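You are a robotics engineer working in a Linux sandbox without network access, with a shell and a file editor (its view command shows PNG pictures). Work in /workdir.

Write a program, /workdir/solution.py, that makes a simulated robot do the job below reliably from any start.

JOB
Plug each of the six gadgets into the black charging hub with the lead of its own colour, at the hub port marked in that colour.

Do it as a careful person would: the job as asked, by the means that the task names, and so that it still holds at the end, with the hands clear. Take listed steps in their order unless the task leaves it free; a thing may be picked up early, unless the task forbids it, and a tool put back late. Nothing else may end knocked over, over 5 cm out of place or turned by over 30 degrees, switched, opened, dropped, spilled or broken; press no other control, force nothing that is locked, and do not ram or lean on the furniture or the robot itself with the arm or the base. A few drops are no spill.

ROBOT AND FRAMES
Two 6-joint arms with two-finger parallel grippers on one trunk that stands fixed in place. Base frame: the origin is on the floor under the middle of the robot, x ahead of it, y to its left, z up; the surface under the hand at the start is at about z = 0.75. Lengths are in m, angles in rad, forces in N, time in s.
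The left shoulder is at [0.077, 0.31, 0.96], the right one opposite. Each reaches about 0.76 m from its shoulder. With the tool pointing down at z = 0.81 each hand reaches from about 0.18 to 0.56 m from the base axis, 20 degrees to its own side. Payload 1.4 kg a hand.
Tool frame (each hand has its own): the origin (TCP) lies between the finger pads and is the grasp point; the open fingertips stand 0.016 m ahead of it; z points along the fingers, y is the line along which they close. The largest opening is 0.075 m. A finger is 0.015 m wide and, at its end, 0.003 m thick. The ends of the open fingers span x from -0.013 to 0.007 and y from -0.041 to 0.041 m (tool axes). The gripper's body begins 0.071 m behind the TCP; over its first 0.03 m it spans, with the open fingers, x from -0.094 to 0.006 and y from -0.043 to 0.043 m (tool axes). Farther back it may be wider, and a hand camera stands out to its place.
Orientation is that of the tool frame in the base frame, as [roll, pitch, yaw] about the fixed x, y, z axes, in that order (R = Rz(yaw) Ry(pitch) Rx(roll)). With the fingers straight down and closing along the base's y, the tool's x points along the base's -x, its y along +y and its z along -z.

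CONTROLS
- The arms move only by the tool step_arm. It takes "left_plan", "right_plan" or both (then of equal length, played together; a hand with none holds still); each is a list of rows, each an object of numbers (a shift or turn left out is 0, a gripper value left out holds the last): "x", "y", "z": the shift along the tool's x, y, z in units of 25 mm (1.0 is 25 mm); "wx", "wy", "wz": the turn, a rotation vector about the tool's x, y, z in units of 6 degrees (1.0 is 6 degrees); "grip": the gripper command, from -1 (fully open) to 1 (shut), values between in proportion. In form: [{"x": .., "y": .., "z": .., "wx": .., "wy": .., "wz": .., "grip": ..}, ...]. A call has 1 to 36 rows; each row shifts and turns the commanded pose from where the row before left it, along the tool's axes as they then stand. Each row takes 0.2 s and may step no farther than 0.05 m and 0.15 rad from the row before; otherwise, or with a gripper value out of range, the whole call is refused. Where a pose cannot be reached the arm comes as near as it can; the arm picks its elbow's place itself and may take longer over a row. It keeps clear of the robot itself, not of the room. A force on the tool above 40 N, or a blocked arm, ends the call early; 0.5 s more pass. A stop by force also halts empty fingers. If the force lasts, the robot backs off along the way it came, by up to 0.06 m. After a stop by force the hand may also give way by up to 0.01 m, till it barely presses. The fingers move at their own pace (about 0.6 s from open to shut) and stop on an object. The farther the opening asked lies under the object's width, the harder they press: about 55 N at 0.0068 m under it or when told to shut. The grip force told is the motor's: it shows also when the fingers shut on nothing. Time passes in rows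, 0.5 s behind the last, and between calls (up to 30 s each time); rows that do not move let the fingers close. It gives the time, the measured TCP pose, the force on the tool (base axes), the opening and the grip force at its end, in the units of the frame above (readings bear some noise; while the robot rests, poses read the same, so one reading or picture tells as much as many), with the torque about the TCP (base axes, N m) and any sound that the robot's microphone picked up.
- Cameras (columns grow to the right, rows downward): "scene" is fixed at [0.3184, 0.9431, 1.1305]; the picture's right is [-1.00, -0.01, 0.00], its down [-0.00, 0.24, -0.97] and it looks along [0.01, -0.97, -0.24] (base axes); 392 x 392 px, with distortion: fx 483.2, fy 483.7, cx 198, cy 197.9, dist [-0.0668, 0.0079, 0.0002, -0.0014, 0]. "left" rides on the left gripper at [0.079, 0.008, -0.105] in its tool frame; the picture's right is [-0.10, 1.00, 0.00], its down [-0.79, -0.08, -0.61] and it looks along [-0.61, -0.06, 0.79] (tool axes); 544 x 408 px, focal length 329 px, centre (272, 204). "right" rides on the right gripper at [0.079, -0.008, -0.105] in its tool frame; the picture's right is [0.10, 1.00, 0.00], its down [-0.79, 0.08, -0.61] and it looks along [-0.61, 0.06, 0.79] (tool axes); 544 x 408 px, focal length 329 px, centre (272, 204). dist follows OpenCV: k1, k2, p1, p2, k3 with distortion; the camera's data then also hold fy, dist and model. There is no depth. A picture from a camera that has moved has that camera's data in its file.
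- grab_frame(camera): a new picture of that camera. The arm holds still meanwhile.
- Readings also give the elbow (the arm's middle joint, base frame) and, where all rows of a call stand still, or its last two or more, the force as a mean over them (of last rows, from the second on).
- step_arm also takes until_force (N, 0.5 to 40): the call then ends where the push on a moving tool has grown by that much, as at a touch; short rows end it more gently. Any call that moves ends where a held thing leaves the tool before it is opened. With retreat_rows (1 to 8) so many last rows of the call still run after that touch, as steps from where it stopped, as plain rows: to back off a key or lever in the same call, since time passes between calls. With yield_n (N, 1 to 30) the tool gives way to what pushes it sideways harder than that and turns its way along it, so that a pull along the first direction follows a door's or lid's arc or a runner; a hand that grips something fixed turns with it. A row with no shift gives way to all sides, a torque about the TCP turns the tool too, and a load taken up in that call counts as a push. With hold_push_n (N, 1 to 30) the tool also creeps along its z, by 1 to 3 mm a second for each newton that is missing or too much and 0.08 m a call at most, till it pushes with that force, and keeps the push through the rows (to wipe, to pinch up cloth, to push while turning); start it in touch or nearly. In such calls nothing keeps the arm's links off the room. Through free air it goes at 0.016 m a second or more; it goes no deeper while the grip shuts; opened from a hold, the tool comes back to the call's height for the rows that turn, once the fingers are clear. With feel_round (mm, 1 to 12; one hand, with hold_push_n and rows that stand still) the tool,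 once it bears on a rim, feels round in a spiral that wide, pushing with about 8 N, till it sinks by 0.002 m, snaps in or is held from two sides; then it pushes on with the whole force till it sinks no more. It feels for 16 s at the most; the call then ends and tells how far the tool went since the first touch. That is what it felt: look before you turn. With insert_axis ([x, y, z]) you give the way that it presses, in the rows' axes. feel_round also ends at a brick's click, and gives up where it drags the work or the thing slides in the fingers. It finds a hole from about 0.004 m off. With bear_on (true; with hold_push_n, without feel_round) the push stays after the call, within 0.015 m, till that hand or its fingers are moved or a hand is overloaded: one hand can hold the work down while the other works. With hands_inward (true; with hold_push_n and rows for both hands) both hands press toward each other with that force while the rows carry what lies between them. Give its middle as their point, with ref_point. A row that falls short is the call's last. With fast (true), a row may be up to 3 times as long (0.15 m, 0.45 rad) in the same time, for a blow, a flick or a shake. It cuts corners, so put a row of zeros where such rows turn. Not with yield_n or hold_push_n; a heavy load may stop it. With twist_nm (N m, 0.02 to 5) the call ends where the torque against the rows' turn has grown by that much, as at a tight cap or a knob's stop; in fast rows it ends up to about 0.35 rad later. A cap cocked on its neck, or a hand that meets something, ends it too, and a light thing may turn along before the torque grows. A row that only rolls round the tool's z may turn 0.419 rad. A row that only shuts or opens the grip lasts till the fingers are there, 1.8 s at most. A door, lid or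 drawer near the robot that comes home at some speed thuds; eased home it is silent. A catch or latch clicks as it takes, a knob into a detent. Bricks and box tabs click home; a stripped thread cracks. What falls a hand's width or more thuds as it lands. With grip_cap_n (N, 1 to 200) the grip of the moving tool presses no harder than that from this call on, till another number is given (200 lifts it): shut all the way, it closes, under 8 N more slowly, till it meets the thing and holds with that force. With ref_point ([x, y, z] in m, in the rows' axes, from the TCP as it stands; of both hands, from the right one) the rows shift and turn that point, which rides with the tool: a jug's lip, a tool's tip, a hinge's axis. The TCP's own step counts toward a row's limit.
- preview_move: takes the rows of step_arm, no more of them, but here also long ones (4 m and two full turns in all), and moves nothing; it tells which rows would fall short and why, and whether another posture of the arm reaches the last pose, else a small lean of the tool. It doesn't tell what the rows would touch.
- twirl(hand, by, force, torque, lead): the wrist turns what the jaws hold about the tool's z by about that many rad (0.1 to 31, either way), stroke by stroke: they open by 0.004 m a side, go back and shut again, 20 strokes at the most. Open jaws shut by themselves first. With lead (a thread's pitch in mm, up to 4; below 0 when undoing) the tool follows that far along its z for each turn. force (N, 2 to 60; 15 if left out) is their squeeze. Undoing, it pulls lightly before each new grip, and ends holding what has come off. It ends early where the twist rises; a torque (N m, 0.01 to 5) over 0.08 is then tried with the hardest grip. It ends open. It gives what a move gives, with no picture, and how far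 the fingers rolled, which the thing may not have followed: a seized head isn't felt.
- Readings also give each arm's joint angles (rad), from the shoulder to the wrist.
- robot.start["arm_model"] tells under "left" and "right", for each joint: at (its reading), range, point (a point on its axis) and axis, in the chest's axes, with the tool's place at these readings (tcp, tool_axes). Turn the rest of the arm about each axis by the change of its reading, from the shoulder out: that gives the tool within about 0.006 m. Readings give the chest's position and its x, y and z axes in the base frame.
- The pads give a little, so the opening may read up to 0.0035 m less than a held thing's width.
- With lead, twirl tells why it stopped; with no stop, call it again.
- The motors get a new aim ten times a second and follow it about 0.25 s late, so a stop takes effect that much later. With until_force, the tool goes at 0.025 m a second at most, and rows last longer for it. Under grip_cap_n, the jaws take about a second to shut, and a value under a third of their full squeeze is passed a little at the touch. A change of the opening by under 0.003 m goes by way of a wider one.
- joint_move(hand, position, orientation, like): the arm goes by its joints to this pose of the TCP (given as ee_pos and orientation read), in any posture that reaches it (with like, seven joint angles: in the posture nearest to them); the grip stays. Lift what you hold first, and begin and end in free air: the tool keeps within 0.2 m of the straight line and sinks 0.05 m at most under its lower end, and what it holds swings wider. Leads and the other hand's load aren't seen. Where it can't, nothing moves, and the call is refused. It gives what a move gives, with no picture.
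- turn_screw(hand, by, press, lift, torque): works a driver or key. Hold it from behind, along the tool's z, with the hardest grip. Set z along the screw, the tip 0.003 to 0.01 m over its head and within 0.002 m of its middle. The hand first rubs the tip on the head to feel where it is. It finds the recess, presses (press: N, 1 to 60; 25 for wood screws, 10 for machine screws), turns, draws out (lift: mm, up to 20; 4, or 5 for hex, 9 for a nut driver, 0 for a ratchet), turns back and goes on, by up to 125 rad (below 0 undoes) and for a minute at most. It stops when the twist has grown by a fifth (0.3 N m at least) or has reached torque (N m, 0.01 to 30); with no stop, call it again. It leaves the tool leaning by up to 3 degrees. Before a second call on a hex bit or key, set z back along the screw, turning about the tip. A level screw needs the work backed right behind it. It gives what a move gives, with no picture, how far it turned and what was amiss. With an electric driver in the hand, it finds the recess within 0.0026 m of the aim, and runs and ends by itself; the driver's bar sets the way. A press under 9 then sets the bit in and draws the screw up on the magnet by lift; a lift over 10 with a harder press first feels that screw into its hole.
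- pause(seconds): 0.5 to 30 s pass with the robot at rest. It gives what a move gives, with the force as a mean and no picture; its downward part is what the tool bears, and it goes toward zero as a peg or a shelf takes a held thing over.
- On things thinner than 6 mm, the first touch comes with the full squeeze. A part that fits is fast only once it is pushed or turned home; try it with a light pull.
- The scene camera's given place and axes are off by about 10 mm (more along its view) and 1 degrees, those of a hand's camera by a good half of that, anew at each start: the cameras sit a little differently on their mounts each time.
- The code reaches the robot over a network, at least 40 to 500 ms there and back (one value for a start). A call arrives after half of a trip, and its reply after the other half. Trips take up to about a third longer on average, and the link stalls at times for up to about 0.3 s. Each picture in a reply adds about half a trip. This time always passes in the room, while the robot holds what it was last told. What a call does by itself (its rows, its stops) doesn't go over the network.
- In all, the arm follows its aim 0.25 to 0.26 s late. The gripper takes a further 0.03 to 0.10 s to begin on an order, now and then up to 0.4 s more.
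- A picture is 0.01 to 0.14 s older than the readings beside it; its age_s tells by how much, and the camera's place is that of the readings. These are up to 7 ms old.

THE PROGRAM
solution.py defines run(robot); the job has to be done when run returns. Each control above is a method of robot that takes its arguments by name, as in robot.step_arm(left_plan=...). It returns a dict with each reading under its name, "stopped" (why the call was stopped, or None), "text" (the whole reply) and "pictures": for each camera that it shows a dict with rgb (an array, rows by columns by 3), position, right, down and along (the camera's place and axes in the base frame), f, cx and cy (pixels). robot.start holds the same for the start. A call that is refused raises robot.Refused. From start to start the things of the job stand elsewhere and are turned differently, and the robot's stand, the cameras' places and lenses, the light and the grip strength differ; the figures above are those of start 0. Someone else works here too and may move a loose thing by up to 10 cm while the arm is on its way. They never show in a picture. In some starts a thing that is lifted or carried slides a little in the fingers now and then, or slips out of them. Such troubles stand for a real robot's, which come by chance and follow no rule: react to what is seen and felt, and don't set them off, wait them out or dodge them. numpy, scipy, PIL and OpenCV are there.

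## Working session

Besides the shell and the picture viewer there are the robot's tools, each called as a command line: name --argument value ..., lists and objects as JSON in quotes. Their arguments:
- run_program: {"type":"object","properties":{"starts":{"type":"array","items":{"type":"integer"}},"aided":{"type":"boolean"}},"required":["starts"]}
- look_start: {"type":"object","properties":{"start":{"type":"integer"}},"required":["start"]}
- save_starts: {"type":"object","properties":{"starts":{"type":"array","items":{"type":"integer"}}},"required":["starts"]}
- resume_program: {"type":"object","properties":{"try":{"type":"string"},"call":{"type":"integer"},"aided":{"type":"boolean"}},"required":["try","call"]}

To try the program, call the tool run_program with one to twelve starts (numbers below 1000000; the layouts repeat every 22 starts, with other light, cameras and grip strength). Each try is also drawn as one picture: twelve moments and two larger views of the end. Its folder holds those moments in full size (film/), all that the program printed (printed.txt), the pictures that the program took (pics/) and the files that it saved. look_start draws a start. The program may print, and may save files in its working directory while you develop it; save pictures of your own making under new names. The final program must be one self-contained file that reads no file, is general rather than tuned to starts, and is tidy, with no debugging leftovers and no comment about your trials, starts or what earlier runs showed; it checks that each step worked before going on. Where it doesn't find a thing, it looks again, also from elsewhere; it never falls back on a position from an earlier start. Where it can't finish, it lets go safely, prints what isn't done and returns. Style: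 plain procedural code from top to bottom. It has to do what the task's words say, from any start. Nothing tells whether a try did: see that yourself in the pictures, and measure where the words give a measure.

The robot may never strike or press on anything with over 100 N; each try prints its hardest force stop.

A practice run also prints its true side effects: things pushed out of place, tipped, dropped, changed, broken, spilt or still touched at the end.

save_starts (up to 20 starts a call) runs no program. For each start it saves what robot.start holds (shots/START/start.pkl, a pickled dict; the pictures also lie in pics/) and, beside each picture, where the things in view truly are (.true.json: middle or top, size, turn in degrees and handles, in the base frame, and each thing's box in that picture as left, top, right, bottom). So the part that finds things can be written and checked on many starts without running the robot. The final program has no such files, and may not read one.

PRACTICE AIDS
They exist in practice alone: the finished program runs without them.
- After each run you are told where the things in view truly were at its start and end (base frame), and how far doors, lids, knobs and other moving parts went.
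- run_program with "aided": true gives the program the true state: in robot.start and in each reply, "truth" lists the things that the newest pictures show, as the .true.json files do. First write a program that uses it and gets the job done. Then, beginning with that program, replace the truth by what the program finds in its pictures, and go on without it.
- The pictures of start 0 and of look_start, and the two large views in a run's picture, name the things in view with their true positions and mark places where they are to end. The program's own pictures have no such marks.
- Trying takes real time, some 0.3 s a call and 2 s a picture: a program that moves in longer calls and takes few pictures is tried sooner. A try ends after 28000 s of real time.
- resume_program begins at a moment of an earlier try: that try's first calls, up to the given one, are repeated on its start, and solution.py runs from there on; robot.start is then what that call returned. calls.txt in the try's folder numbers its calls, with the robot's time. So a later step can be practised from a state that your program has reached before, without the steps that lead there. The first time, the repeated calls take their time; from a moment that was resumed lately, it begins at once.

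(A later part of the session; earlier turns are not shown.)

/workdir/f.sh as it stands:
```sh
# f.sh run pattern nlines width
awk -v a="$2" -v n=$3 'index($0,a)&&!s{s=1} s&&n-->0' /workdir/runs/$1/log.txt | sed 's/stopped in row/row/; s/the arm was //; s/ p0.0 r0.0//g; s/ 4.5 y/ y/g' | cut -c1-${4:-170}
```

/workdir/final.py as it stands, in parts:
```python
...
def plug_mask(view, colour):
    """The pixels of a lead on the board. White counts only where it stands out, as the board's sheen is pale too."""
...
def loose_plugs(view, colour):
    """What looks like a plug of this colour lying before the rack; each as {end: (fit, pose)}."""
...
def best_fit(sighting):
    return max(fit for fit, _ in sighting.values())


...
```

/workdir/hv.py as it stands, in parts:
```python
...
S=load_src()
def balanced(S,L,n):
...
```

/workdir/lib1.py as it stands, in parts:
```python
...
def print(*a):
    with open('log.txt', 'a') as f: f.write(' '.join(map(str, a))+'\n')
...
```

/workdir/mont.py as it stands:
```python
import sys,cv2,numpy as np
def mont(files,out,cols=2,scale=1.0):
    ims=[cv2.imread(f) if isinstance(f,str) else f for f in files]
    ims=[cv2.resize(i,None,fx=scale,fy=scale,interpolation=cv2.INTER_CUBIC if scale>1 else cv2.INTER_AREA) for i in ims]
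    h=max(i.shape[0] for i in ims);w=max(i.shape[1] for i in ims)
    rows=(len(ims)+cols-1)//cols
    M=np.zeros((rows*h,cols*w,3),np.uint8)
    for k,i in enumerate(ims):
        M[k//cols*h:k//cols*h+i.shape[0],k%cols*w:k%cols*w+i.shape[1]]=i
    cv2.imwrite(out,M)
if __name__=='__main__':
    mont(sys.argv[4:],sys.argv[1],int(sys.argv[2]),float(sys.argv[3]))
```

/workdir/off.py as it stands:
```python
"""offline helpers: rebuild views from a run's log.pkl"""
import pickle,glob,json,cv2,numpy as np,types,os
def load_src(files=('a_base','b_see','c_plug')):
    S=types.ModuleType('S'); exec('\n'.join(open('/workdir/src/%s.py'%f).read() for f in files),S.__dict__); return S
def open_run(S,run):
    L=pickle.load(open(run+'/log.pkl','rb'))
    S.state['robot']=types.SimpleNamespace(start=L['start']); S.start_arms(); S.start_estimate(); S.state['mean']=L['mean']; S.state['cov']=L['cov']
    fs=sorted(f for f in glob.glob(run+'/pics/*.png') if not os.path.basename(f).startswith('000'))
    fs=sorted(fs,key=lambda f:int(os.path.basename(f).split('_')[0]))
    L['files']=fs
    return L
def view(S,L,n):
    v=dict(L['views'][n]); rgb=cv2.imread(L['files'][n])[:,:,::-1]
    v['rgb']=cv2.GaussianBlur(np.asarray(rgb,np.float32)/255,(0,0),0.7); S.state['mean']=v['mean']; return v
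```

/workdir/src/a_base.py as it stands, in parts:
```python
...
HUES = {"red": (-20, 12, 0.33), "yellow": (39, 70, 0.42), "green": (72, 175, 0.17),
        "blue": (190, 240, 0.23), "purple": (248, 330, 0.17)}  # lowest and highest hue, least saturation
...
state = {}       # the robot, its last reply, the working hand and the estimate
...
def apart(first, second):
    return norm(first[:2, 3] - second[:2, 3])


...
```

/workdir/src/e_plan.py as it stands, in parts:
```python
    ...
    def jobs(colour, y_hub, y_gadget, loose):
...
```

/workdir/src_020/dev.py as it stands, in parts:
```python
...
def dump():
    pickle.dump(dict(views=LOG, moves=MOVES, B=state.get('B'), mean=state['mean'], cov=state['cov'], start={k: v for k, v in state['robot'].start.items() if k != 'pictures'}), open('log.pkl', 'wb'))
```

run_program --starts '[308,313,316,318,319,320,321,324,325,326,327,329]'

```text
start 308: the program ran to its end; ended at 1020 s after 520 calls; force stops 0; side effects: none; picture: runs/024_start308/film.png
truly, at the start (base frame, m): blue lead middle [0.338, -0.072, 0.766]; blue usb plug middle [0.452, -0.096, 0.768], turned -89.0 degrees; blue small plug middle [0.452, -0.046, 0.768], turned -89.0 degrees; red lead middle [0.34, -0.293, 0.766]; red usb plug middle [0.454, -0.316, 0.768], turned -89.0 degrees; red small plug middle [0.453, -0.266, 0.768], turned -89.0 degrees; green lead middle [0.335, 0.257, 0.766]; green usb plug middle [0.449, 0.234, 0.768], turned -89.0 degrees; green small plug middle [0.449, 0.284, 0.768], turned -89.0 degrees; yellow lead middle [0.337, 0.037, 0.766]; yellow usb plug middle [0.451, 0.064, 0.768], turned -89.0 degrees; yellow small plug middle [0.45, 0.014, 0.768], turned -89.0 degrees; purple lead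 middle [0.335, 0.147, 0.766]; purple usb plug middle [0.45, 0.174, 0.768], turned -89.0 degrees; purple small plug middle [0.45, 0.124, 0.768], turned -89.0 degrees; white lead middle [0.339, -0.183, 0.766]
truly, at the end (base frame, m): blue lead middle [0.406, 0.158, 0.785]; blue usb plug middle [0.502, 0.033, 0.8], turned -89.0 degrees; blue small plug middle [0.498, 0.285, 0.801], turned -90.0 degrees; red lead middle [0.392, 0.137, 0.781]; red usb plug middle [0.502, 0.066, 0.801], turned -89.0 degrees; red small plug middle [0.499, 0.209, 0.801], turned -90.0 degrees; green lead middle [0.395, 0.051, 0.781]; green small plug middle [0.5, 0.134, 0.801], turned -90.0 degrees; yellow lead middle [0.396, -0.086, 0.782]; yellow small plug middle [0.503, -0.166, 0.801], turned -90.0 degrees; purple lead middle [0.395, -0.169, 0.782]; purple usb plug middle [0.503, -0.099, 0.801], turned -89.0 degrees; purple small plug middle [0.504, -0.24, 0.801], turned -90.0 degrees; white lead middle [0.411, -0.191, 0.782]; white small plug middle [0.504, -0.316, 0.801], turned -90.0 degrees; white fan middle [0.557, -0.316, 0.826], turned -90.0 degrees
22 moves

start 313: the program ran to its end; ended at 849 s after 524 calls; force stops 0; side effects: none; picture: runs/024_start313/film.png
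truly, at the start (base frame, m): blue lead middle [0.293, -0.071, 0.766]; blue usb plug middle [0.407, -0.096, 0.768], turned -90.0 degrees; blue small plug middle [0.408, -0.046, 0.768], turned -90.0 degrees; red lead middle [0.293, -0.291, 0.766]; red usb plug middle [0.408, -0.315, 0.768], turned -90.0 degrees; red small plug middle [0.407, -0.266, 0.768], turned -90.0 degrees; green lead middle [0.293, 0.259, 0.766]; green usb plug middle [0.407, 0.234, 0.768], turned -90.0 degrees; green small plug middle [0.407, 0.284, 0.768], turned -90.0 degrees; yellow lead middle [0.293, 0.039, 0.766]; yellow usb plug middle [0.407, 0.064, 0.768], turned -90.0 degrees; yellow small plug middle [0.406, 0.014, 0.768], turned -90.0 degrees; purple lead middle [0.293, 0.149, 0.766]; purple usb plug middle [0.407, 0.174, 0.768], turned -90.0 degrees; purple small plug middle [0.407, 0.124, 0.768], turned -90.0 degrees; white lead middle [0.293, -0.181, 0.766]
truly, at the end (base frame, m): blue lead middle [0.363, 0.159, 0.785]; blue usb plug middle [0.458, 0.035, 0.8], turned -90.0 degrees; blue small plug middle [0.457, 0.284, 0.801], turned -90.0 degrees; red lead middle [0.349, 0.14, 0.781]; red usb plug middle [0.458, 0.068, 0.8], turned -90.0 degrees; red small plug middle [0.456, 0.21, 0.801], turned -90.0 degrees; green lead middle [0.351, 0.052, 0.782]; green usb plug middle [0.458, -0.031, 0.801], turned -90.0 degrees; green small plug middle [0.457, 0.135, 0.801], turned -90.0 degrees; yellow lead middle [0.351, -0.083, 0.782]; yellow usb plug middle [0.458, 0.001, 0.801], turned -89.0 degrees; yellow small plug middle [0.457, -0.165, 0.801], turned -90.0 degrees; purple lead middle [0.349, -0.168, 0.782]; purple usb plug middle [0.459, -0.097, 0.801], turned -90.0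 degrees; purple small plug middle [0.458, -0.24, 0.801], turned -90.0 degrees; white lead middle [0.364, -0.191, 0.782]
22 moves

start 316: the program ran to its end; ended at 925 s after 534 calls; force stops 0; side effects: none; picture: runs/024_start316/film.png
truly, at the start (base frame, m): blue lead middle [0.307, 0.04, 0.766]; blue usb plug middle [0.419, 0.007, 0.768], turned -94.0 degrees; blue small plug middle [0.423, 0.056, 0.768], turned -94.0 degrees; red lead middle [0.291, -0.18, 0.766]; red usb plug middle [0.404, -0.213, 0.768], turned -94.0 degrees; red small plug middle [0.406, -0.163, 0.768], turned -94.0 degrees; green lead middle [0.329, 0.369, 0.766]; green usb plug middle [0.442, 0.336, 0.768], turned -94.0 degrees; green small plug middle [0.445, 0.386, 0.768], turned -94.0 degrees; yellow lead middle [0.314, 0.149, 0.766]; yellow usb plug middle [0.43, 0.166, 0.768], turned -94.0 degrees; yellow small plug middle [0.425, 0.116, 0.768], turned -94.0 degrees; purple lead middle [0.322, 0.259, 0.766]; purple usb plug middle [0.438, 0.276, 0.768], turned -94.0 degrees; purple small plug middle [0.434, 0.226, 0.768], turned -94.0 degrees; white lead middle [0.299, -0.07, 0.766]
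truly, at the end (base frame, m): blue lead middle [0.394, 0.264, 0.785]; blue usb plug middle [0.479, 0.132, 0.8], turned -94.0 degrees; blue small plug middle [0.496, 0.383, 0.801], turned -94.0 degrees; red lead middle [0.378, 0.245, 0.781]; red usb plug middle [0.481, 0.165, 0.8], turned -94.0 degrees; red small plug middle [0.489, 0.308, 0.801], turned -94.0 degrees; green lead middle [0.374, 0.157, 0.782]; green usb plug middle [0.474, 0.066, 0.801], turned -94.0 degrees; green small plug middle [0.485, 0.232, 0.801], turned -94.0 degrees; yellow lead middle [0.364, 0.022, 0.782]; yellow usb plug middle [0.477, 0.099, 0.801], turned -94.0 degrees; purple lead middle [0.356, -0.062, 0.782]; purple usb plug middle [0.47, 0.0, 0.801], turned -94.0 degrees; white lead middle [0.37, -0.084, 0.782]; white usb plug middle [0.472, 0.033, 0.801], turned -94.0 degrees; white small plug middle [0.453, -0.215, 0.801], turned -95.0 degrees
22 moves

start 318: the program ran to its end; ended at 793 s after 492 calls; force stops 0; side effects: none; picture: runs/024_start318/film.png
truly, at the start (base frame, m): blue lead middle [0.305, 0.047, 0.766]; blue usb plug middle [0.417, 0.015, 0.768], turned -93.0 degrees; blue small plug middle [0.42, 0.065, 0.768], turned -93.0 degrees; red lead middle [0.292, -0.173, 0.766]; red usb plug middle [0.404, -0.204, 0.768], turned -93.0 degrees; red small plug middle [0.406, -0.154, 0.768], turned -93.0 degrees; green lead middle [0.324, 0.377, 0.766]; green usb plug middle [0.436, 0.345, 0.768], turned -93.0 degrees; green small plug middle [0.44, 0.395, 0.768], turned -93.0 degrees; yellow lead middle [0.311, 0.157, 0.766]; yellow usb plug middle [0.426, 0.175, 0.768], turned -93.0 degrees; yellow small plug middle [0.422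, 0.125, 0.768], turned -93.0 degrees; purple lead middle [0.317, 0.267, 0.766]; purple usb plug middle [0.433, 0.285, 0.768], turned -93.0 degrees; purple small plug middle [0.43, 0.235, 0.768], turned -93.0 degrees; white lead middle [0.298, -0.063, 0.766]
truly, at the end (base frame, m): blue lead middle [0.389, 0.273, 0.786]; blue usb plug middle [0.476, 0.142, 0.8], turned -93.0 degrees; blue small plug middle [0.49, 0.392, 0.801], turned -94.0 degrees; red lead middle [0.373, 0.253, 0.781]; red usb plug middle [0.477, 0.175, 0.8], turned -93.0 degrees; red small plug middle [0.485, 0.317, 0.801], turned -93.0 degrees; green lead middle [0.37, 0.166, 0.782]; green usb plug middle [0.472, 0.076, 0.801], turned -94.0 degrees; green small plug middle [0.48, 0.242, 0.801], turned -93.0 degrees; yellow lead middle [0.362, 0.031, 0.783]; yellow usb plug middle [0.474, 0.109, 0.801], turned -93.0 degrees; yellow small plug middle [0.462, -0.057, 0.801], turned -94.0 degrees; purple lead middle [0.354, -0.056, 0.782]; purple usb plug middle [0.468, 0.01, 0.801], turned -92.0 degrees; purple small plug middle [0.459, -0.132, 0.801], turned -94.0 degrees; white lead middle [0.369, -0.076, 0.782]
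21 moves

start 319: the program ran to its end; ended at 886 s after 515 calls; force stops 0; side effects: none; picture: runs/024_start319/film.png
truly, at the start (base frame, m): blue lead middle [0.345, 0.041, 0.766]; blue usb plug middle [0.46, 0.019, 0.768], turned -89.0 degrees; blue small plug middle [0.459, 0.068, 0.768], turned -89.0 degrees; red lead middle [0.35, -0.179, 0.766]; red usb plug middle [0.465, -0.201, 0.768], turned -89.0 degrees; red small plug middle [0.463, -0.151, 0.768], turned -89.0 degrees; green lead middle [0.338, 0.371, 0.766]; green usb plug middle [0.452, 0.348, 0.768], turned -89.0 degrees; green small plug middle [0.451, 0.398, 0.768], turned -89.0 degrees; yellow lead middle [0.343, 0.151, 0.766]; yellow usb plug middle [0.456, 0.178, 0.768], turned -89.0 degrees; yellow small plug middle [0.456, 0.128, 0.768], turned -89.0 degrees; purple lead middle [0.34, 0.261, 0.766]; purple usb plug middle [0.454, 0.288, 0.768], turned -89.0 degrees; purple small plug middle [0.455, 0.238, 0.768], turned -89.0 degrees; white lead middle [0.348, -0.069, 0.766]
truly, at the end (base frame, m): blue lead middle [0.411, 0.272, 0.785]; blue usb plug middle [0.507, 0.149, 0.8], turned -88.0 degrees; blue small plug middle [0.502, 0.4, 0.801], turned -89.0 degrees; red lead middle [0.397, 0.252, 0.781]; red usb plug middle [0.507, 0.182, 0.801], turned -89.0 degrees; red small plug middle [0.502, 0.325, 0.801], turned -89.0 degrees; green lead middle [0.4, 0.165, 0.781]; green usb plug middle [0.509, 0.083, 0.801], turned -89.0 degrees; green small plug middle [0.505, 0.25, 0.801], turned -88.0 degrees; yellow lead middle [0.404, 0.03, 0.782]; yellow usb plug middle [0.508, 0.116, 0.801], turned -88.0 degrees; yellow small plug middle [0.511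, -0.05, 0.801], turned -89.0 degrees; purple lead middle [0.404, -0.057, 0.782]; purple usb plug middle [0.511, 0.017, 0.801], turned -88.0 degrees; purple small plug middle [0.514, -0.125, 0.801], turned -89.0 degrees; white lead middle [0.42, -0.077, 0.782]
21 moves

start 320: the program ran to its end; ended at 815 s after 515 calls; force stops 0; side effects: none; picture: runs/024_start320/film.png
truly, at the start (base frame, m): blue lead middle [0.301, -0.12, 0.766]; blue usb plug middle [0.416, -0.137, 0.768], turned -86.0 degrees; blue small plug middle [0.413, -0.087, 0.768], turned -86.0 degrees; red lead middle [0.315, -0.339, 0.766]; red usb plug middle [0.431, -0.357, 0.768], turned -86.0 degrees; red small plug middle [0.426, -0.307, 0.768], turned -86.0 degrees; green lead middle [0.279, 0.21, 0.766]; green usb plug middle [0.395, 0.192, 0.768], turned -86.0 degrees; green small plug middle [0.392, 0.242, 0.768], turned -86.0 degrees; yellow lead middle [0.293, -0.01, 0.766]; yellow usb plug middle [0.406, 0.022, 0.768], turned -86.0 degrees; yellow small plug middle [0.408, -0.028, 0.768], turned -86.0 degrees; purple lead middle [0.286, 0.1, 0.766]; purple usb plug middle [0.399, 0.132, 0.768], turned -86.0 degrees; purple small plug middle [0.402, 0.082, 0.768], turned -86.0 degrees; white lead middle [0.308, -0.23, 0.766]
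truly, at the end (base frame, m): blue lead middle [0.357, 0.114, 0.786]; blue usb plug middle [0.459, -0.006, 0.801], turned -86.0 degrees; blue small plug middle [0.441, 0.246, 0.801], turned -87.0 degrees; red lead middle [0.344, 0.093, 0.781]; red usb plug middle [0.457, 0.028, 0.801], turned -86.0 degrees; red small plug middle [0.446, 0.17, 0.801], turned -86.0 degrees; green lead middle [0.351, 0.006, 0.782]; green usb plug middle [0.463, -0.071, 0.801], turned -86.0 degrees; green small plug middle [0.451, 0.095, 0.801], turned -86.0 degrees; yellow lead middle [0.36, -0.129, 0.782]; yellow usb plug middle [0.461, -0.038, 0.801], turned -86.0 degrees; yellow small plug middle [0.47, -0.204, 0.801], turned -86.0 degrees; purple lead middle [0.363, -0.214, 0.782]; purple usb plug middle [0.468, -0.137, 0.801], turned -86.0 degrees; purple small plug middle [0.477, -0.278, 0.801], turned -87.0 degrees; white lead middle [0.38, -0.235, 0.782]
22 moves

start 321: the program ran to its end; ended at 840 s after 515 calls; force stops 0; side effects: none; picture: runs/024_start321/film.png
truly, at the start (base frame, m): blue lead middle [0.312, 0.085, 0.766]; blue usb plug middle [0.425, 0.054, 0.768], turned -93.0 degrees; blue small plug middle [0.428, 0.104, 0.768], turned -93.0 degrees; red lead middle [0.3, -0.135, 0.766]; red usb plug middle [0.413, -0.166, 0.768], turned -93.0 degrees; red small plug middle [0.415, -0.116, 0.768], turned -93.0 degrees; green lead middle [0.33, 0.414, 0.766]; green usb plug middle [0.442, 0.383, 0.768], turned -93.0 degrees; green small plug middle [0.445, 0.433, 0.768], turned -93.0 degrees; yellow lead middle [0.318, 0.195, 0.766]; yellow usb plug middle [0.433, 0.214, 0.768], turned -93.0 degrees; yellow small plug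 middle [0.429, 0.164, 0.768], turned -93.0 degrees; purple lead middle [0.323, 0.304, 0.766]; purple usb plug middle [0.439, 0.323, 0.768], turned -93.0 degrees; purple small plug middle [0.437, 0.273, 0.768], turned -93.0 degrees; white lead middle [0.306, -0.025, 0.766]
truly, at the end (base frame, m): blue lead middle [0.394, 0.31, 0.785]; blue usb plug middle [0.482, 0.18, 0.8], turned -93.0 degrees; blue small plug middle [0.494, 0.43, 0.801], turned -93.0 degrees; red lead middle [0.379, 0.29, 0.781]; red usb plug middle [0.484, 0.213, 0.8], turned -93.0 degrees; red small plug middle [0.49, 0.355, 0.801], turned -93.0 degrees; green lead middle [0.377, 0.204, 0.781]; green usb plug middle [0.479, 0.114, 0.801], turned -93.0 degrees; green small plug middle [0.487, 0.281, 0.801], turned -93.0 degrees; yellow lead middle [0.37, 0.069, 0.782]; yellow usb plug middle [0.481, 0.147, 0.801], turned -93.0 degrees; yellow small plug middle [0.47, -0.019, 0.801], turned -93.0 degrees; purple lead middle [0.363, -0.016, 0.782]; purple usb plug middle [0.476, 0.049, 0.801], turned -93.0 degrees; purple small plug middle [0.468, -0.094, 0.801], turned -94.0 degrees; white lead middle [0.377, -0.038, 0.782]
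22 moves

start 324: the program ran to its end; ended at 879 s after 548 calls; force stops 0; side effects: none; picture: runs/024_start324/film.png
truly, at the start (base frame, m): blue lead middle [0.294, 0.09, 0.766]; blue usb plug middle [0.407, 0.059, 0.768], turned -93.0 degrees; blue small plug middle [0.41, 0.109, 0.768], turned -93.0 degrees; red lead middle [0.283, -0.13, 0.766]; red usb plug middle [0.396, -0.161, 0.768], turned -93.0 degrees; red small plug middle [0.397, -0.111, 0.768], turned -93.0 degrees; green lead middle [0.312, 0.42, 0.766]; green usb plug middle [0.424, 0.389, 0.768], turned -93.0 degrees; green small plug middle [0.427, 0.439, 0.768], turned -93.0 degrees; yellow lead middle [0.3, 0.2, 0.766]; yellow usb plug middle [0.416, 0.219, 0.768], turned -93.0 degrees; yellow small plug middle [0.412, 0.169, 0.768], turned -93.0 degrees; purple lead middle [0.306, 0.31, 0.766]; purple usb plug middle [0.421, 0.329, 0.768], turned -93.0 degrees; purple small plug middle [0.419, 0.279, 0.768], turned -93.0 degrees; white lead middle [0.289, -0.02, 0.766]
truly, at the end (base frame, m): blue lead middle [0.376, 0.316, 0.785]; blue usb plug middle [0.464, 0.186, 0.8], turned -93.0 degrees; blue small plug middle [0.477, 0.435, 0.801], turned -93.0 degrees; red lead middle [0.361, 0.297, 0.78]; red usb plug middle [0.465, 0.219, 0.8], turned -93.0 degrees; red small plug middle [0.472, 0.361, 0.801], turned -93.0 degrees; green lead middle [0.359, 0.21, 0.781]; green usb plug middle [0.461, 0.12, 0.801], turned -93.0 degrees; green small plug middle [0.469, 0.287, 0.801], turned -93.0 degrees; yellow lead middle [0.352, 0.074, 0.782]; yellow usb plug middle [0.463, 0.152, 0.8], turned -92.0 degrees; yellow small plug middle [0.453, -0.013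, 0.801], turned -93.0 degrees; purple lead middle [0.345, -0.012, 0.782]; purple usb plug middle [0.458, 0.053, 0.801], turned -92.0 degrees; purple small plug middle [0.45, -0.089, 0.801], turned -93.0 degrees; white lead middle [0.36, -0.033, 0.782]
26 moves

start 325: the program ran to its end; ended at 798 s after 515 calls; force stops 0; side effects: none; picture: runs/024_start325/film.png
truly, at the start (base frame, m): blue lead middle [0.364, -0.023, 0.766]; blue usb plug middle [0.479, -0.047, 0.768], turned -90.0 degrees; blue small plug middle [0.479, 0.003, 0.768], turned -90.0 degrees; red lead middle [0.366, -0.243, 0.766]; red usb plug middle [0.48, -0.267, 0.768], turned -90.0 degrees; red small plug middle [0.479, -0.217, 0.768], turned -90.0 degrees; green lead middle [0.362, 0.307, 0.766]; green usb plug middle [0.477, 0.283, 0.768], turned -90.0 degrees; green small plug middle [0.476, 0.333, 0.768], turned -90.0 degrees; yellow lead middle [0.363, 0.087, 0.766]; yellow usb plug middle [0.478, 0.113, 0.768], turned -90.0 degrees; yellow small plug middle [0.477, 0.063, 0.768], turned -90.0 degrees; purple lead middle [0.363, 0.197, 0.766]; purple usb plug middle [0.477, 0.223, 0.768], turned -90.0 degrees; purple small plug middle [0.478, 0.173, 0.768], turned -90.0 degrees; white lead middle [0.365, -0.133, 0.766]
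truly, at the end (base frame, m): blue lead middle [0.434, 0.208, 0.785]; blue usb plug middle [0.529, 0.083, 0.8], turned -89.0 degrees; blue small plug middle [0.526, 0.334, 0.801], turned -90.0 degrees; red lead middle [0.419, 0.187, 0.781]; red usb plug middle [0.528, 0.116, 0.8], turned -90.0 degrees; red small plug middle [0.526, 0.258, 0.801], turned -90.0 degrees; green lead middle [0.422, 0.1, 0.781]; green small plug middle [0.528, 0.184, 0.801], turned -90.0 degrees; yellow lead middle [0.423, -0.035, 0.782]; yellow small plug middle [0.529, -0.116, 0.801], turned -90.0 degrees; purple lead middle [0.421, -0.12, 0.782]; purple usb plug middle [0.53, -0.049, 0.801], turned -89.0 degrees; purple small plug middle [0.53, -0.191, 0.801], turned -90.0 degrees; white lead middle [0.436, -0.141, 0.782]; white small plug middle [0.529, -0.266, 0.801], turned -90.0 degrees; blue battery pack middle [0.578, 0.335, 0.799], turned -90.0 degrees
22 moves

start 326: the program ran to its end; ended at 906 s after 544 calls; force stops 0; side effects: none; picture: runs/024_start326/film.png
truly, at the start (base frame, m): blue lead middle [0.291, -0.058, 0.766]; blue usb plug middle [0.406, -0.082, 0.768], turned -90.0 degrees; blue small plug middle [0.406, -0.032, 0.768], turned -90.0 degrees; red lead middle [0.293, -0.278, 0.766]; red usb plug middle [0.407, -0.302, 0.768], turned -90.0 degrees; red small plug middle [0.406, -0.252, 0.768], turned -90.0 degrees; green lead middle [0.289, 0.272, 0.766]; green usb plug middle [0.403, 0.248, 0.768], turned -90.0 degrees; green small plug middle [0.403, 0.298, 0.768], turned -90.0 degrees; yellow lead middle [0.29, 0.052, 0.766]; yellow usb plug middle [0.405, 0.078, 0.768], turned -90.0 degrees; yellow small plug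 middle [0.404, 0.028, 0.768], turned -90.0 degrees; purple lead middle [0.289, 0.162, 0.766]; purple usb plug middle [0.404, 0.188, 0.768], turned -90.0 degrees; purple small plug middle [0.404, 0.138, 0.768], turned -90.0 degrees; white lead middle [0.292, -0.168, 0.766]
truly, at the end (base frame, m): blue lead middle [0.361, 0.173, 0.786]; blue usb plug middle [0.456, 0.048, 0.801], turned -90.0 degrees; blue small plug middle [0.454, 0.299, 0.801], turned -90.0 degrees; red lead middle [0.346, 0.152, 0.781]; red usb plug middle [0.456, 0.081, 0.801], turned -90.0 degrees; red small plug middle [0.453, 0.224, 0.801], turned -90.0 degrees; green lead middle [0.349, 0.065, 0.782]; green usb plug middle [0.456, -0.018, 0.801], turned -90.0 degrees; green small plug middle [0.454, 0.149, 0.801], turned -90.0 degrees; yellow lead middle [0.349, -0.07, 0.782]; yellow usb plug middle [0.456, 0.014, 0.801], turned -89.0 degrees; yellow small plug middle [0.455, -0.151, 0.801], turned -90.0 degrees; purple lead middle [0.348, -0.156, 0.782]; purple usb plug middle [0.457, -0.084, 0.801], turned -89.0 degrees; purple small plug middle [0.457, -0.226, 0.801], turned -90.0 degrees; white lead middle [0.363, -0.176, 0.782]
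22 moves

start 327: the program ran to its end; ended at 997 s after 542 calls; force stops 0; side effects: none; picture: runs/024_start327/film.png
truly, at the start (base frame, m): blue lead middle [0.356, -0.013, 0.766]; blue usb plug middle [0.47, -0.039, 0.768], turned -90.0 degrees; blue small plug middle [0.47, 0.011, 0.768], turned -90.0 degrees; red lead middle [0.354, -0.233, 0.766]; red usb plug middle [0.468, -0.259, 0.768], turned -90.0 degrees; red small plug middle [0.467, -0.209, 0.768], turned -90.0 degrees; green lead middle [0.358, 0.317, 0.766]; green usb plug middle [0.472, 0.291, 0.768], turned -90.0 degrees; green small plug middle [0.473, 0.341, 0.768], turned -90.0 degrees; yellow lead middle [0.356, 0.097, 0.766]; yellow usb plug middle [0.471, 0.121, 0.768], turned -90.0 degrees; yellow small plug middle [0.469, 0.071, 0.768], turned -90.0 degrees; purple lead middle [0.357, 0.207, 0.766]; purple usb plug middle [0.472, 0.231, 0.768], turned -90.0 degrees; purple small plug middle [0.472, 0.181, 0.768], turned -90.0 degrees; white lead middle [0.355, -0.123, 0.766]
truly, at the end (base frame, m): blue lead middle [0.429, 0.216, 0.786]; blue usb plug middle [0.522, 0.09, 0.801], turned -90.0 degrees; blue small plug middle [0.523, 0.342, 0.801], turned -91.0 degrees; red lead middle [0.414, 0.195, 0.781]; red usb plug middle [0.522, 0.123, 0.801], turned -90.0 degrees; red small plug middle [0.521, 0.265, 0.801], turned -90.0 degrees; green lead middle [0.415, 0.109, 0.782]; green usb plug middle [0.521, 0.024, 0.801], turned -91.0 degrees; green small plug middle [0.522, 0.191, 0.801], turned -91.0 degrees; yellow lead middle [0.414, -0.027, 0.782]; yellow usb plug middle [0.522, 0.057, 0.801], turned -90.0 degrees; yellow small plug middle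 [0.518, -0.109, 0.801], turned -91.0 degrees; purple lead middle [0.411, -0.112, 0.782]; purple usb plug middle [0.521, -0.042, 0.801], turned -90.0 degrees; purple small plug middle [0.519, -0.185, 0.801], turned -91.0 degrees; white lead middle [0.427, -0.133, 0.782]
23 moves

start 329: the program ran to its end; ended at 942 s after 534 calls; force stops 0; side effects: none; picture: runs/024_start329/film.png
truly, at the start (base frame, m): blue lead middle [0.358, -0.126, 0.766]; blue usb plug middle [0.473, -0.147, 0.768], turned -88.0 degrees; blue small plug middle [0.471, -0.097, 0.768], turned -88.0 degrees; red lead middle [0.364, -0.346, 0.766]; red usb plug middle [0.479, -0.367, 0.768], turned -88.0 degrees; red small plug middle [0.477, -0.317, 0.768], turned -88.0 degrees; green lead middle [0.348, 0.204, 0.766]; green usb plug middle [0.463, 0.182, 0.768], turned -88.0 degrees; green small plug middle [0.461, 0.232, 0.768], turned -88.0 degrees; yellow lead middle [0.354, -0.016, 0.766]; yellow usb plug middle [0.468, 0.013, 0.768], turned -88.0 degrees; yellow small plug middle [0.468, -0.037, 0.768], turned -88.0 degrees; purple lead middle [0.351, 0.094, 0.766]; purple usb plug middle [0.465, 0.122, 0.768], turned -88.0 degrees; purple small plug middle [0.466, 0.073, 0.768], turned -88.0 degrees; white lead middle [0.361, -0.236, 0.766]
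truly, at the end (base frame, m): blue lead middle [0.422, 0.106, 0.786]; blue usb plug middle [0.52, -0.017, 0.8], turned -88.0 degrees; blue small plug middle [0.512, 0.234, 0.801], turned -89.0 degrees; red lead middle [0.408, 0.085, 0.781]; red usb plug middle [0.519, 0.016, 0.801], turned -88.0 degrees; red small plug middle [0.512, 0.159, 0.801], turned -89.0 degrees; green lead middle [0.413, -0.002, 0.782]; green usb plug middle [0.522, -0.083, 0.801], turned -88.0 degrees; green small plug middle [0.516, 0.084, 0.801], turned -88.0 degrees; yellow lead middle [0.416, -0.137, 0.783]; yellow small plug middle [0.524, -0.216, 0.801], turned -88.0 degrees; purple lead middle [0.417, -0.222, 0.782]; purple usb plug middle [0.524, -0.149, 0.801], turned -88.0 degrees; purple small plug middle [0.527, -0.291, 0.801], turned -89.0 degrees; white lead middle [0.433, -0.243, 0.782]; white usb plug middle [0.523, -0.116, 0.801], turned -87.0 degrees
23 moves
```

```bash
cd /workdir && python3 sm.py 40 runs/024_* | sed "s/\[12 ('.., 1)\]//; s/\[12 ('..', 1)\]//"
```

```text
024_start308 995.2 22   l:Ps5 l:Pu55 l:Gu115 l:Gs! l:Bs240 l:Bu205 l:Bs! l:Bu265 r:Rs-30 r:Ru-60 l:Rs! l:Ru190 r:Wu! r:Ws! r:Ps-115 r:Pu! r:Ps! r:Ys! l:Yu! r:Gu! l:Ru! l:Bu! tPPP 
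024_start313 829.0 22   l:Ps-0 l:Pu55 l:Gu115 l:Gs! l:Bs245 l:Bu210 l:Bs! l:Bu265 r:Rs-35 r:Ru-65 l:Rs! l:Ru190 r:Wu! r:Ws! r:Ps-115 r:Pu! r:Ps! r:Ys! l:Yu! l:Gu! l:Ru! tPPP l:Bu! 
024_start316 903.8 22   l:Ps-0 l:Pu55 l:Gu115 l:Gs! l:Bs245 l:Bu210 l:Bs! l:Bu265 r:Rs-35 r:Ru-70 l:Rs! l:Ru190 l:Wu! r:Ws! ttPP l:Ps-115 l:Pu! r:Ps! r:Ys! ttPP l:Yu! l:Gu! l:Ru! tPPP l:Bu! 
024_start318 773.1 21   l:Ps-0 l:Pu55 l:Gu115 l:Gs! l:Bs240 l:Bu205 l:Bs! l:Bu265 r:Rs-35 r:Ru-70 l:Rs! l:Ru190 l:Wu! r:Ws! r:Ps! l:Pu! l:Ys! l:Yu! l:Gu! l:Ru! l:Bu! 
024_start319 864.8 21   l:Ps-0 l:Pu55 l:Gu115 l:Gs! tPPP l:Bs245 l:Bu210 l:Bs! l:Bu265 r:Rs-35 r:Ru-70 l:Rs! l:Ru190 l:Wu! r:Ws! ttPP r:Ps! l:Pu! l:Ys! l:Yu! l:Gu! l:Ru! l:Bu! 
024_start320 794.7 22   r:Ps-0 l:Pu55 l:Gu115 l:Gs! l:Bs240 l:Bu205 l:Bs! l:Bu265 r:Rs-30 r:Ru-65 l:Rs! l:Ru190 r:Wu! r:Ws! r:Ps-115 r:Pu! r:Ps! r:Ys! r:Yu! r:Gu! l:Ru! l:Bu! 
024_start321 819.7 22   l:Ps-0 l:Pu55 l:Gu114 l:Gs! l:Bs244 l:Bu214 l:Bs! l:Bu264 l:Rs-35 r:Ru-70 l:Rs! l:Ru189 l:Wu! r:Ws! l:Ps-115 l:Pu! r:Ps! l:Ys! l:Yu! l:Gu! l:Ru! l:Bu! 
024_start324 859.0 26   l:Ps-0 l:Pu55 l:Gu115 l:Gs! l:Bu-65 l:Bs246 l:Bu210 l:Bs! l:Bu265 l:Rs-35 r:Ru-70 l:Rs! l:Ru190 l:Wu! <pick> l:Wu! <pick> l:Wu! <pick> l:Wu! r:Ws! l:Ps-115 l:Pu! tPPP r:Ps! l:Ys! l:Yu! tPPP l:Gu! tPPP l:Ru! l:Bu! 
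024_start325 778.8 22   l:Ps5 l:Pu55 l:Gu115 l:Gs! l:Bs240 l:Bu205 l:Bs! l:Bu266 r:Rs-30 r:Ru-60 l:Rs! l:Ru190 r:Wu! r:Ws! r:Ps-115 r:Pu! r:Ps! r:Ys! l:Yu! l:Gu! l:Ru! l:Bu! 
024_start326 885.5 22   l:Ps5 l:Pu55 l:Gu114 l:Gs! l:Bs244 l:Bu209 l:Bs! l:Bu264 r:Rs-30 r:Ru-65 l:Rs! l:Ru189 r:Wu! r:Ws! r:Ps-115 r:Pu! ttttPP r:Ps! r:Ys! l:Yu! l:Gu! l:Ru! l:Bu! 
024_start327 973.2 23   l:Ps-0 l:Pu55 l:Gu115 l:Gs! l:Bs245 l:Bu210 l:Bs! l:Bu265 r:Rs-35 r:Ru-70 l:Rs! t<INS><relay> l:Rs! l:Ru190 r:Wu! r:Ws! r:Ps-115 r:Pu! r:Ps! r:Ys! l:Yu! l:Gu! l:Ru! l:Bu! 
024_start329 919.6 23   r:Ps0 l:Pu55 l:Gu115 l:Gs! l:Bs205 l:Bs240 l:Bu210 l:Bs! l:Bu265 r:Rs-35 r:Ru-70 l:Rs! <skew>tPP l:Ru190 r:Wu! r:Ws! r:Ps-115 r:Pu! r:Ps! r:Ys! r:Yu! r:Gu! l:Ru! l:Bu! 
```

```bash
cd /workdir && sh f.sh 024_start324 '== Wu!' 24 150 | grep -v 'done\|=='; grep -B3 -m1 '== Wu!' runs/024_start324/log.txt | cut -c1-200; sh f.sh 024_start327 '== Rs!' 22 150 | grep -v 'done\|=='; sh f.sh 024_start326 '== Pu!' 24 120 | grep 'held\|touch\|push\|innov'
```

```text
 467.4  see 81 ['0.55/0.72'] Ws (-58.2 -193.0 y0.0) true -
 467.4   PICK FAILED 0.0279 z 74.0 -
 470.1  see 82 ['0.92/0.99', '0.94/0.79'] Ws (-59.3 -191.7 y0.0) true - Wu (-57.4 -140.8 y0.0) true -
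 473.1  see 83 ['0.63/0.79'] Ws (-58.6 -193.2 y0.0) true -
 473.1   PICK FAILED 0.0279 z 74.1 -
 475.8  see 84 ['0.93/0.98', '0.97/0.80'] Ws (-60.1 -191.1 y1.3) true - Wu (-59.1 -140.4 y0.0) true -
 478.9  see 85 ['0.56/0.72'] Ws (-58.0 -193.1 y0.0) true -
 478.9   PICK FAILED 0.0279 z 74.7 -
 481.5  see 86 ['0.93/0.98', '0.95/0.79'] Ws (-60.0 -191.7 y0.0) true - Wu (-57.6 -140.6 y0.0) true -
 484.5  see 87 ['0.64/0.80', '0.65/0.59'] Ws (-58.5 -193.2 y0.0) true - Wu (-56.7 -141.0 y0.0) true -
 491.1   picked 0.015 z 3.8 -
 495.5  held 90 w 0.015 guess [8.4 2.5] fit [7.4 2.8] pitch 0.0 (-76.3 -50.5 38.1 y-0.1 p-0.1 r0.3) true - own False 3
 498.7    near [-11.4   0.2   3.3] - 
 501.3    touch [-3.9  0.3  5.8] - [-0.1, -1.4, 0.8]
 502.9    slide [-2.8 -0.1  0.1] - [-3.2, 0.7, 1.7]
 504.6    slide [-1.8 -0.6 -0.5] - [-4.4, 2.4, 7.7]
 507.4    push 10.5 [ 3.6 -0.5  0.8] - [-9.5, 1.6, 2.1]
 458.2   done -
 460.0  see 79 ['0.92/0.79'] Ru (-71.6 187.5 4.5 y0.0 p0.0 r0.0) true -
 464.5  see 80 ['0.93/0.98', '0.94/0.78'] Ws (-59.6 -191.4 4.5 y1.3 p0.0 r0.0) true - Wu (-56.7 -140.8 4.5 y0.0 p0.0 r0.0) true -
 464.5 == Wu! left call 288
 454.6  see 69 ['0.86/0.80', '0.69/0.82'] Rs (-74.4 -34.5 y24.8) true - Ru (-67.0 -71.3 y19.7) true -
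 462.5   picked 0.0112 z 3.5 -
 468.6  held 72 w 0.0112 guess [9.7 2.5] fit [9.7 2.5] pitch 0.0 (-76.5 224.0 36.3 y0.1 p-0.3 r0.3) true - own False 2
 472.4    near [-12.    0.2   4.2] - 
 475.2    touch [ 1.6 -0.2  7.7] - [-1.3, 0.9, -0.6]
 476.9   INSERT FAILED
 476.9   RELAY
 487.9  see 73 ['0.73/0.86'] Rs (-76.4 204.8 y20.2) true -
 491.5  see 74 ['0.56/0.78'] Rs (-75.8 206.9 y18.4) true -
 498.9   picked 0.0112 z 3.7 -
 504.5  held 77 w 0.0112 guess [8.9 2.5] fit [8.9 2.5] pitch 0.0 (-78.6 224.6 36.1 y0.0 p-0.8 r0.3) true - own False 2
 508.6    near [-12.3   0.9   5.2] - 
 511.4    touch [-1.  -0.1  6.8] - [-1.2, -0.2, 0.1]
 513.5    slide [-0.3 -0.1 -0.6] - [-5.0, 0.1, 3.0]
 514.9    slide [ 0.8  0.3 -0.6] - [-4.4, -1.1, 5.9]
 518.0    push 10.5 [5.1 0.5 0.5] - [-10.6, 1.1, 1.9]
 520.5        ['heard: snap']
 520.5    push 12.5 [8.2 0.9 0.7] - [-11.1, 0.4, -0.9]
 522.9    ease [ 4.   0.8 -0.9] - [0.0, 0.8, -0.2]
 585.9  held 95 w 0.0147 guess [9.2 2.5] fit [7.5 2.9] pitch -2.7 (-77.6 -84.1 36.3 y-0.0 p-3.1 r-0.2) true - own False 
 592.3    touch [-6.8 -0.7  1.8] - [-0.6, 0.5, 0.0]
 605.9    touch [-7.   3.6  3.7] - [-1.7, -0.5, -0.1]
 616.7    touch [-6.8 -1.   2.1] - [-0.5, -0.4, 0.5]
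 632.9    touch [-6.6  0.5  5.8] - [-1.3, -0.1, -0.7]
 639.2    push 10.5 [ 0.2  1.1 -0.6] - [-8.8, 0.1, 0.1]
```

```bash
cd /workdir && cat > mv.py <<'E'
"""crop + mask: python3 mv.py out run:n:colour ..."""
import sys
from hv import *
T=[]
for a in sys.argv[2:]:
    run,n,c=a.split(':'); L=open_run(S,'runs/'+run); v=balanced(S,L,int(n)); m=S.plug_mask(v,c)
    im=(np.clip(v['rgb'][:,:,::-1]*1.5,0,1)*255).astype(np.uint8); sl=np.s_[170:350,190:390] if v['hand']=='left' else np.s_[170:350,190:390]
    t=cv2.resize(np.hstack([im[::-1,::-1][sl],np.dstack([m*200]*3).astype(np.uint8)[::-1,::-1][sl]]),None,fx=1.5,fy=1.5); cv2.putText(t,a+str(np.round(L['bal',v['hand']],2)),(3,14),0,.5,(0,255,255)); T.append(t)
while len(T)%2: T.append(T[0]*0)
cv2.imwrite(sys.argv[1],np.vstack([np.hstack(T[i:i+2]) for i in range(0,len(T),2)]))
E
python3 mv.py v/p.png 024_start324:81:white 024_start324:82:white 024_start327:72:red 024_start327:74:red
```

```text
(no output)
```

View /workdir/v/p.png

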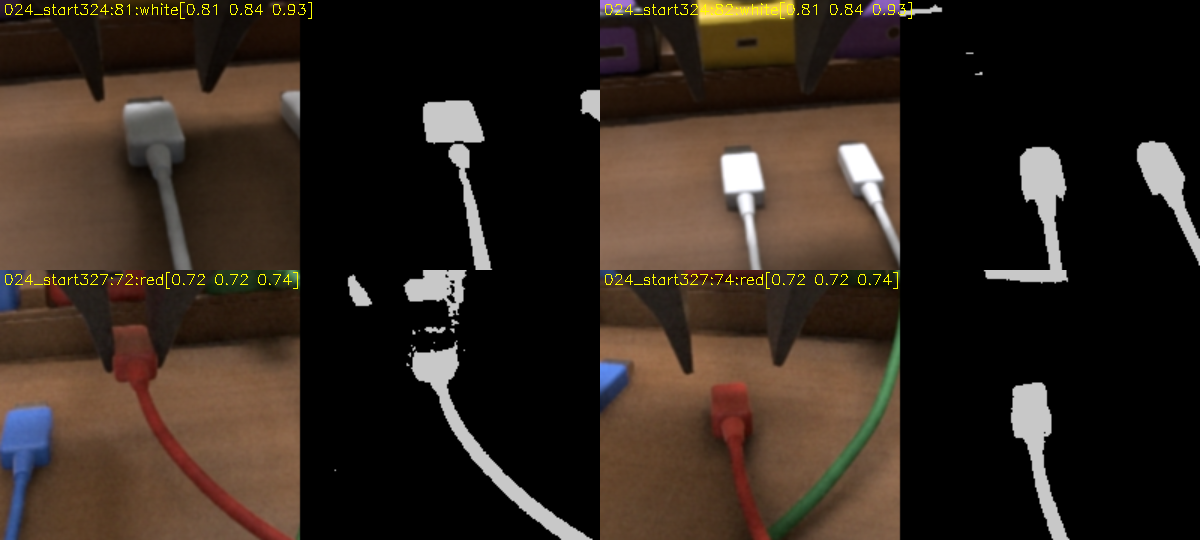

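```bash
cd /workdir && nproc && cat > ev.py <<'E'
import sys,glob,cv2,numpy as np,math,pickle
from hv import *
from multiprocessing import Pool
cv2.setNumThreads(1)
base=S.plug_mask
def white(k):
    def f(view,colour):
        _,s,b=cv2.split(cv2.cvtColor(view['rgb'],cv2.COLOR_RGB2HSV))
        around=cv2.morphologyEx(cv2.medianBlur(s,5),cv2.MORPH_CLOSE,np.ones((51,51))); pale=s<np.minimum(0.65*around,0.3)
        if k==0: return pale&(b>0.2)
        if k==1: return pale&(b>0.14)
        if k==2:
            m=view['rgb'].min(2); loc=cv2.medianBlur((np.clip(m,0,1)*255).astype(np.uint8),71)/255
            return pale&((b>0.2)|(m>np.maximum(1.2*loc,0.1)))
        if k==3:
            top=cv2.dilate(cv2.morphologyEx(b*pale,cv2.MORPH_OPEN,np.ones((5,5))),np.ones((25,25)))
            return pale&(b>np.where(top>0.24,0.1,0.2))
    return f
def one(run):
    L=open_run(S,run); out=[]; V=L['views']
    first=next(v['n'] for v in V if v['plugs'])
    for v in V:
        n=v['n']; jobs=[]
        if n+1<len(V) and 'lifted' in V[n+1] and V[n+1]['name'][0] in ('white','red'): jobs.append(('pick',V[n+1]['name'][0],V[n+1]['name']))
        if n+2<len(V) and 'lifted' in V[n+2] and V[n+2]['name'][0] in ('white','red') and 'empty' in v: jobs.append(('find',V[n+2]['name'][0],V[n+2]['name']))
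        if n<first and 'empty' in v: jobs+=[('search',c,None) for c in ('white','red')]
        for kind,c,name in jobs:
            w=balanced(S,L,n); S.state['mean']=v['mean']; P=V[max(n+1,first)]['plugs']; res=[]
            for k in range(4):
                S.plug_mask=white(k) if c=='white' else base; S.HUES['red']=(-20,12+1.5*k,0.33)
                ss=S.loose_plugs(w,c)
                true=[S.best_fit(s) for s in ss if name and S.apart(s['hub'][1],P[name])<0.012]
                false=[S.best_fit(s) for s in ss if min(S.apart(s['hub'][1],P[c,e]) for e in S.BODY)>0.014]
                res.append((max(true,default=0),max(false,default=0)))
            out.append((kind,c,run[5:],n,res))
    return out
with Pool(4) as P: R=sum(P.map(one,sorted(glob.glob('runs/019_*')+glob.glob('runs/02[014]_*'))),[])
pickle.dump(R,open('ev.pkl','wb'))
np.set_printoptions(precision=2,suppress=True,linewidth=200)
for c in ('white','red'):
    for kind in ('pick','find','search'):
        r=[x for x in R if x[:2]==(kind,c)]; A=np.array([x[4] for x in r])
        print(c,kind,len(r),'mean',A[:,:,0].mean(0),'lowest',*np.sort(A[:,:,0],axis=0)[[0,1,3,8]],'false',(A[:,:,1]>0).sum(0),(A[:,:,1]>0.8).sum(0))
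E
time python3 ev.py
```

```text
2
white pick 73 mean [0.95 0.98 0.95 0.93] lowest [0.   0.91 0.   0.  ] [0.65 0.91 0.   0.  ] [0.85 0.96 0.79 0.  ] [0.93 0.97 0.96 0.97] false [0 0 0 0] [0 0 0 0]
white find 73 mean [0.98 0.98 0.98 0.98] lowest [0.9  0.88 0.9  0.88] [0.92 0.9  0.92 0.9 ] [0.94 0.94 0.94 0.94] [0.96 0.97 0.96 0.97] false [0 0 0 0] [0 0 0 0]
white search 288 mean [0. 0. 0. 0.] lowest [0 0 0 0] [0 0 0 0] [0 0 0 0] [0 0 0 0] false [0 0 0 0] [0 0 0 0]
red pick 186 mean [0.79 0.84 0.87 0.9 ] lowest [0. 0. 0. 0.] [0. 0. 0. 0.] [0. 0. 0. 0.] [0. 0. 0. 0.] false [1 1 1 0] [1 1 1 0]
red find 186 mean [0.93 0.95 0.97 0.98] lowest [0.82 0.86 0.9  0.84] [0.85 0.89 0.92 0.93] [0.86 0.9  0.93 0.95] [0.87 0.92 0.94 0.96] false [0 0 0 0] [0 0 0 0]
red search 288 mean [0. 0. 0. 0.] lowest [0 0 0 0] [0 0 0 0] [0 0 0 0] [0 0 0 0] false [0 0 0 0] [0 0 0 0]
real	7m47.741s
user	15m16.883s
sys	0m1.607s
```

```bash
cd /workdir && ls && cat mk.sh && wc -l src/*.py && grep -n "HUES" -n src/*.py && grep -n "def plug_mask" -A22 src/*.py
```

```text
an0.py
an1.py
an2.py
an3.py
ba0.py
crop.py
d0.py
d1.py
d2.py
d3.py
d4.py
d5.py
d6.py
d7.py
d8.py
det.pkl
e1.py
e2.py
ed.py
ev.pkl
ev.py
f.sh
final.py
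fo.py
held.pkl
hs.py
hv.py
hw.py
kin.py
layouts.pkl
lib0.py
lib1.py
lv.py
mc.py
mk.sh
mont.py
mr.py
mv.py
off.py
pics
pk.sh
pl.py
plot.py
pv.py
runs
shots
sl.pkl
sl.py
sm.py
solution.py
src
src_020
start0
th.pkl
th.py
tp.py
tr.py
ts.py
tw.py
v
vis.py
w1.py
w2.py
w3.py
w4.py
w5.py
cd /workdir; cat src/a_base.py src/b_see.py src/c_plug.py src/d_act.py src/e_plan.py > final.py; cat final.py src/dev.py src/dev2.py > solution.py; python3 -c "import solution"
  284 src/a_base.py
  174 src/b_see.py
  164 src/c_plug.py
  166 src/d_act.py
   42 src/dev.py
   75 src/dev2.py
   15 src/dev3.py
  173 src/e_plan.py
   24 src/t_run.py
 1117 total
src/a_base.py:31:HUES = {"red": (-20, 12, 0.33), "yellow": (39, 70, 0.42), "green": (72, 175, 0.17),
src/a_base.py:33:COLOURS = [*HUES, "white"]
src/b_see.py:46:    low, high, least = HUES[colour]
src/c_plug.py:42:def plug_mask(view, colour):
src/c_plug.py-43-    """The pixels of a lead on the board. White counts only where it stands out, as the board's sheen is pale too."""
src/c_plug.py-44-    if colour != "white":
src/c_plug.py-45-        return colour_mask(view["rgb"], colour)
src/c_plug.py-46-    _, saturation, brightness = cv2.split(cv2.cvtColor(view["rgb"], cv2.COLOR_RGB2HSV))
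src/c_plug.py-47-    around = cv2.morphologyEx(cv2.medianBlur(saturation, 5), cv2.MORPH_CLOSE, np.ones((51, 51)))
src/c_plug.py-48-    return (saturation < np.minimum(0.65 * around, 0.3)) & (brightness > 0.2)
src/c_plug.py-49-
src/c_plug.py-50-
src/c_plug.py-51-def loose_plugs(view, colour):
src/c_plug.py-52-    """What looks like a plug of this colour lying before the rack; each as {end: (fit, pose)}."""
src/c_plug.py-53-    camera, mask = camera_pose(view), plug_mask(view, colour)
src/c_plug.py-54-    ahead = grip_pose(view["hand"], view["angles"])[1, 3]
src/c_plug.py-55-    ground = lattice((-0.2, ahead, 0.0045), (0.001, 0, 0), (0, 0.001, 0), 185, 150)
src/c_plug.py-56-    width = cv2.distanceTransform((sample(mask, project(view, camera, ground)) > 0.5).astype(np.uint8), cv2.DIST_L2, 5)
src/c_plug.py-57-    cores = (width > 5) & (norm(ground - camera[:3, 3], axis=2) < 2.6 * camera[2, 3])
src/c_plug.py-58-    patches, count = ndimage.label(ndimage.binary_dilation(cores, iterations=2))
src/c_plug.py-59-    sightings = []
src/c_plug.py-60-    for number in range(1, count + 1):
src/c_plug.py-61-        core = ground[cores & (patches == number)]
src/c_plug.py-62-        x, y, _ = middle = core.mean(0)
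src/c_plug.py-63-        if len(core) > 900 or abs(y - ahead) > 0.13:
src/c_plug.py-64-            continue
```

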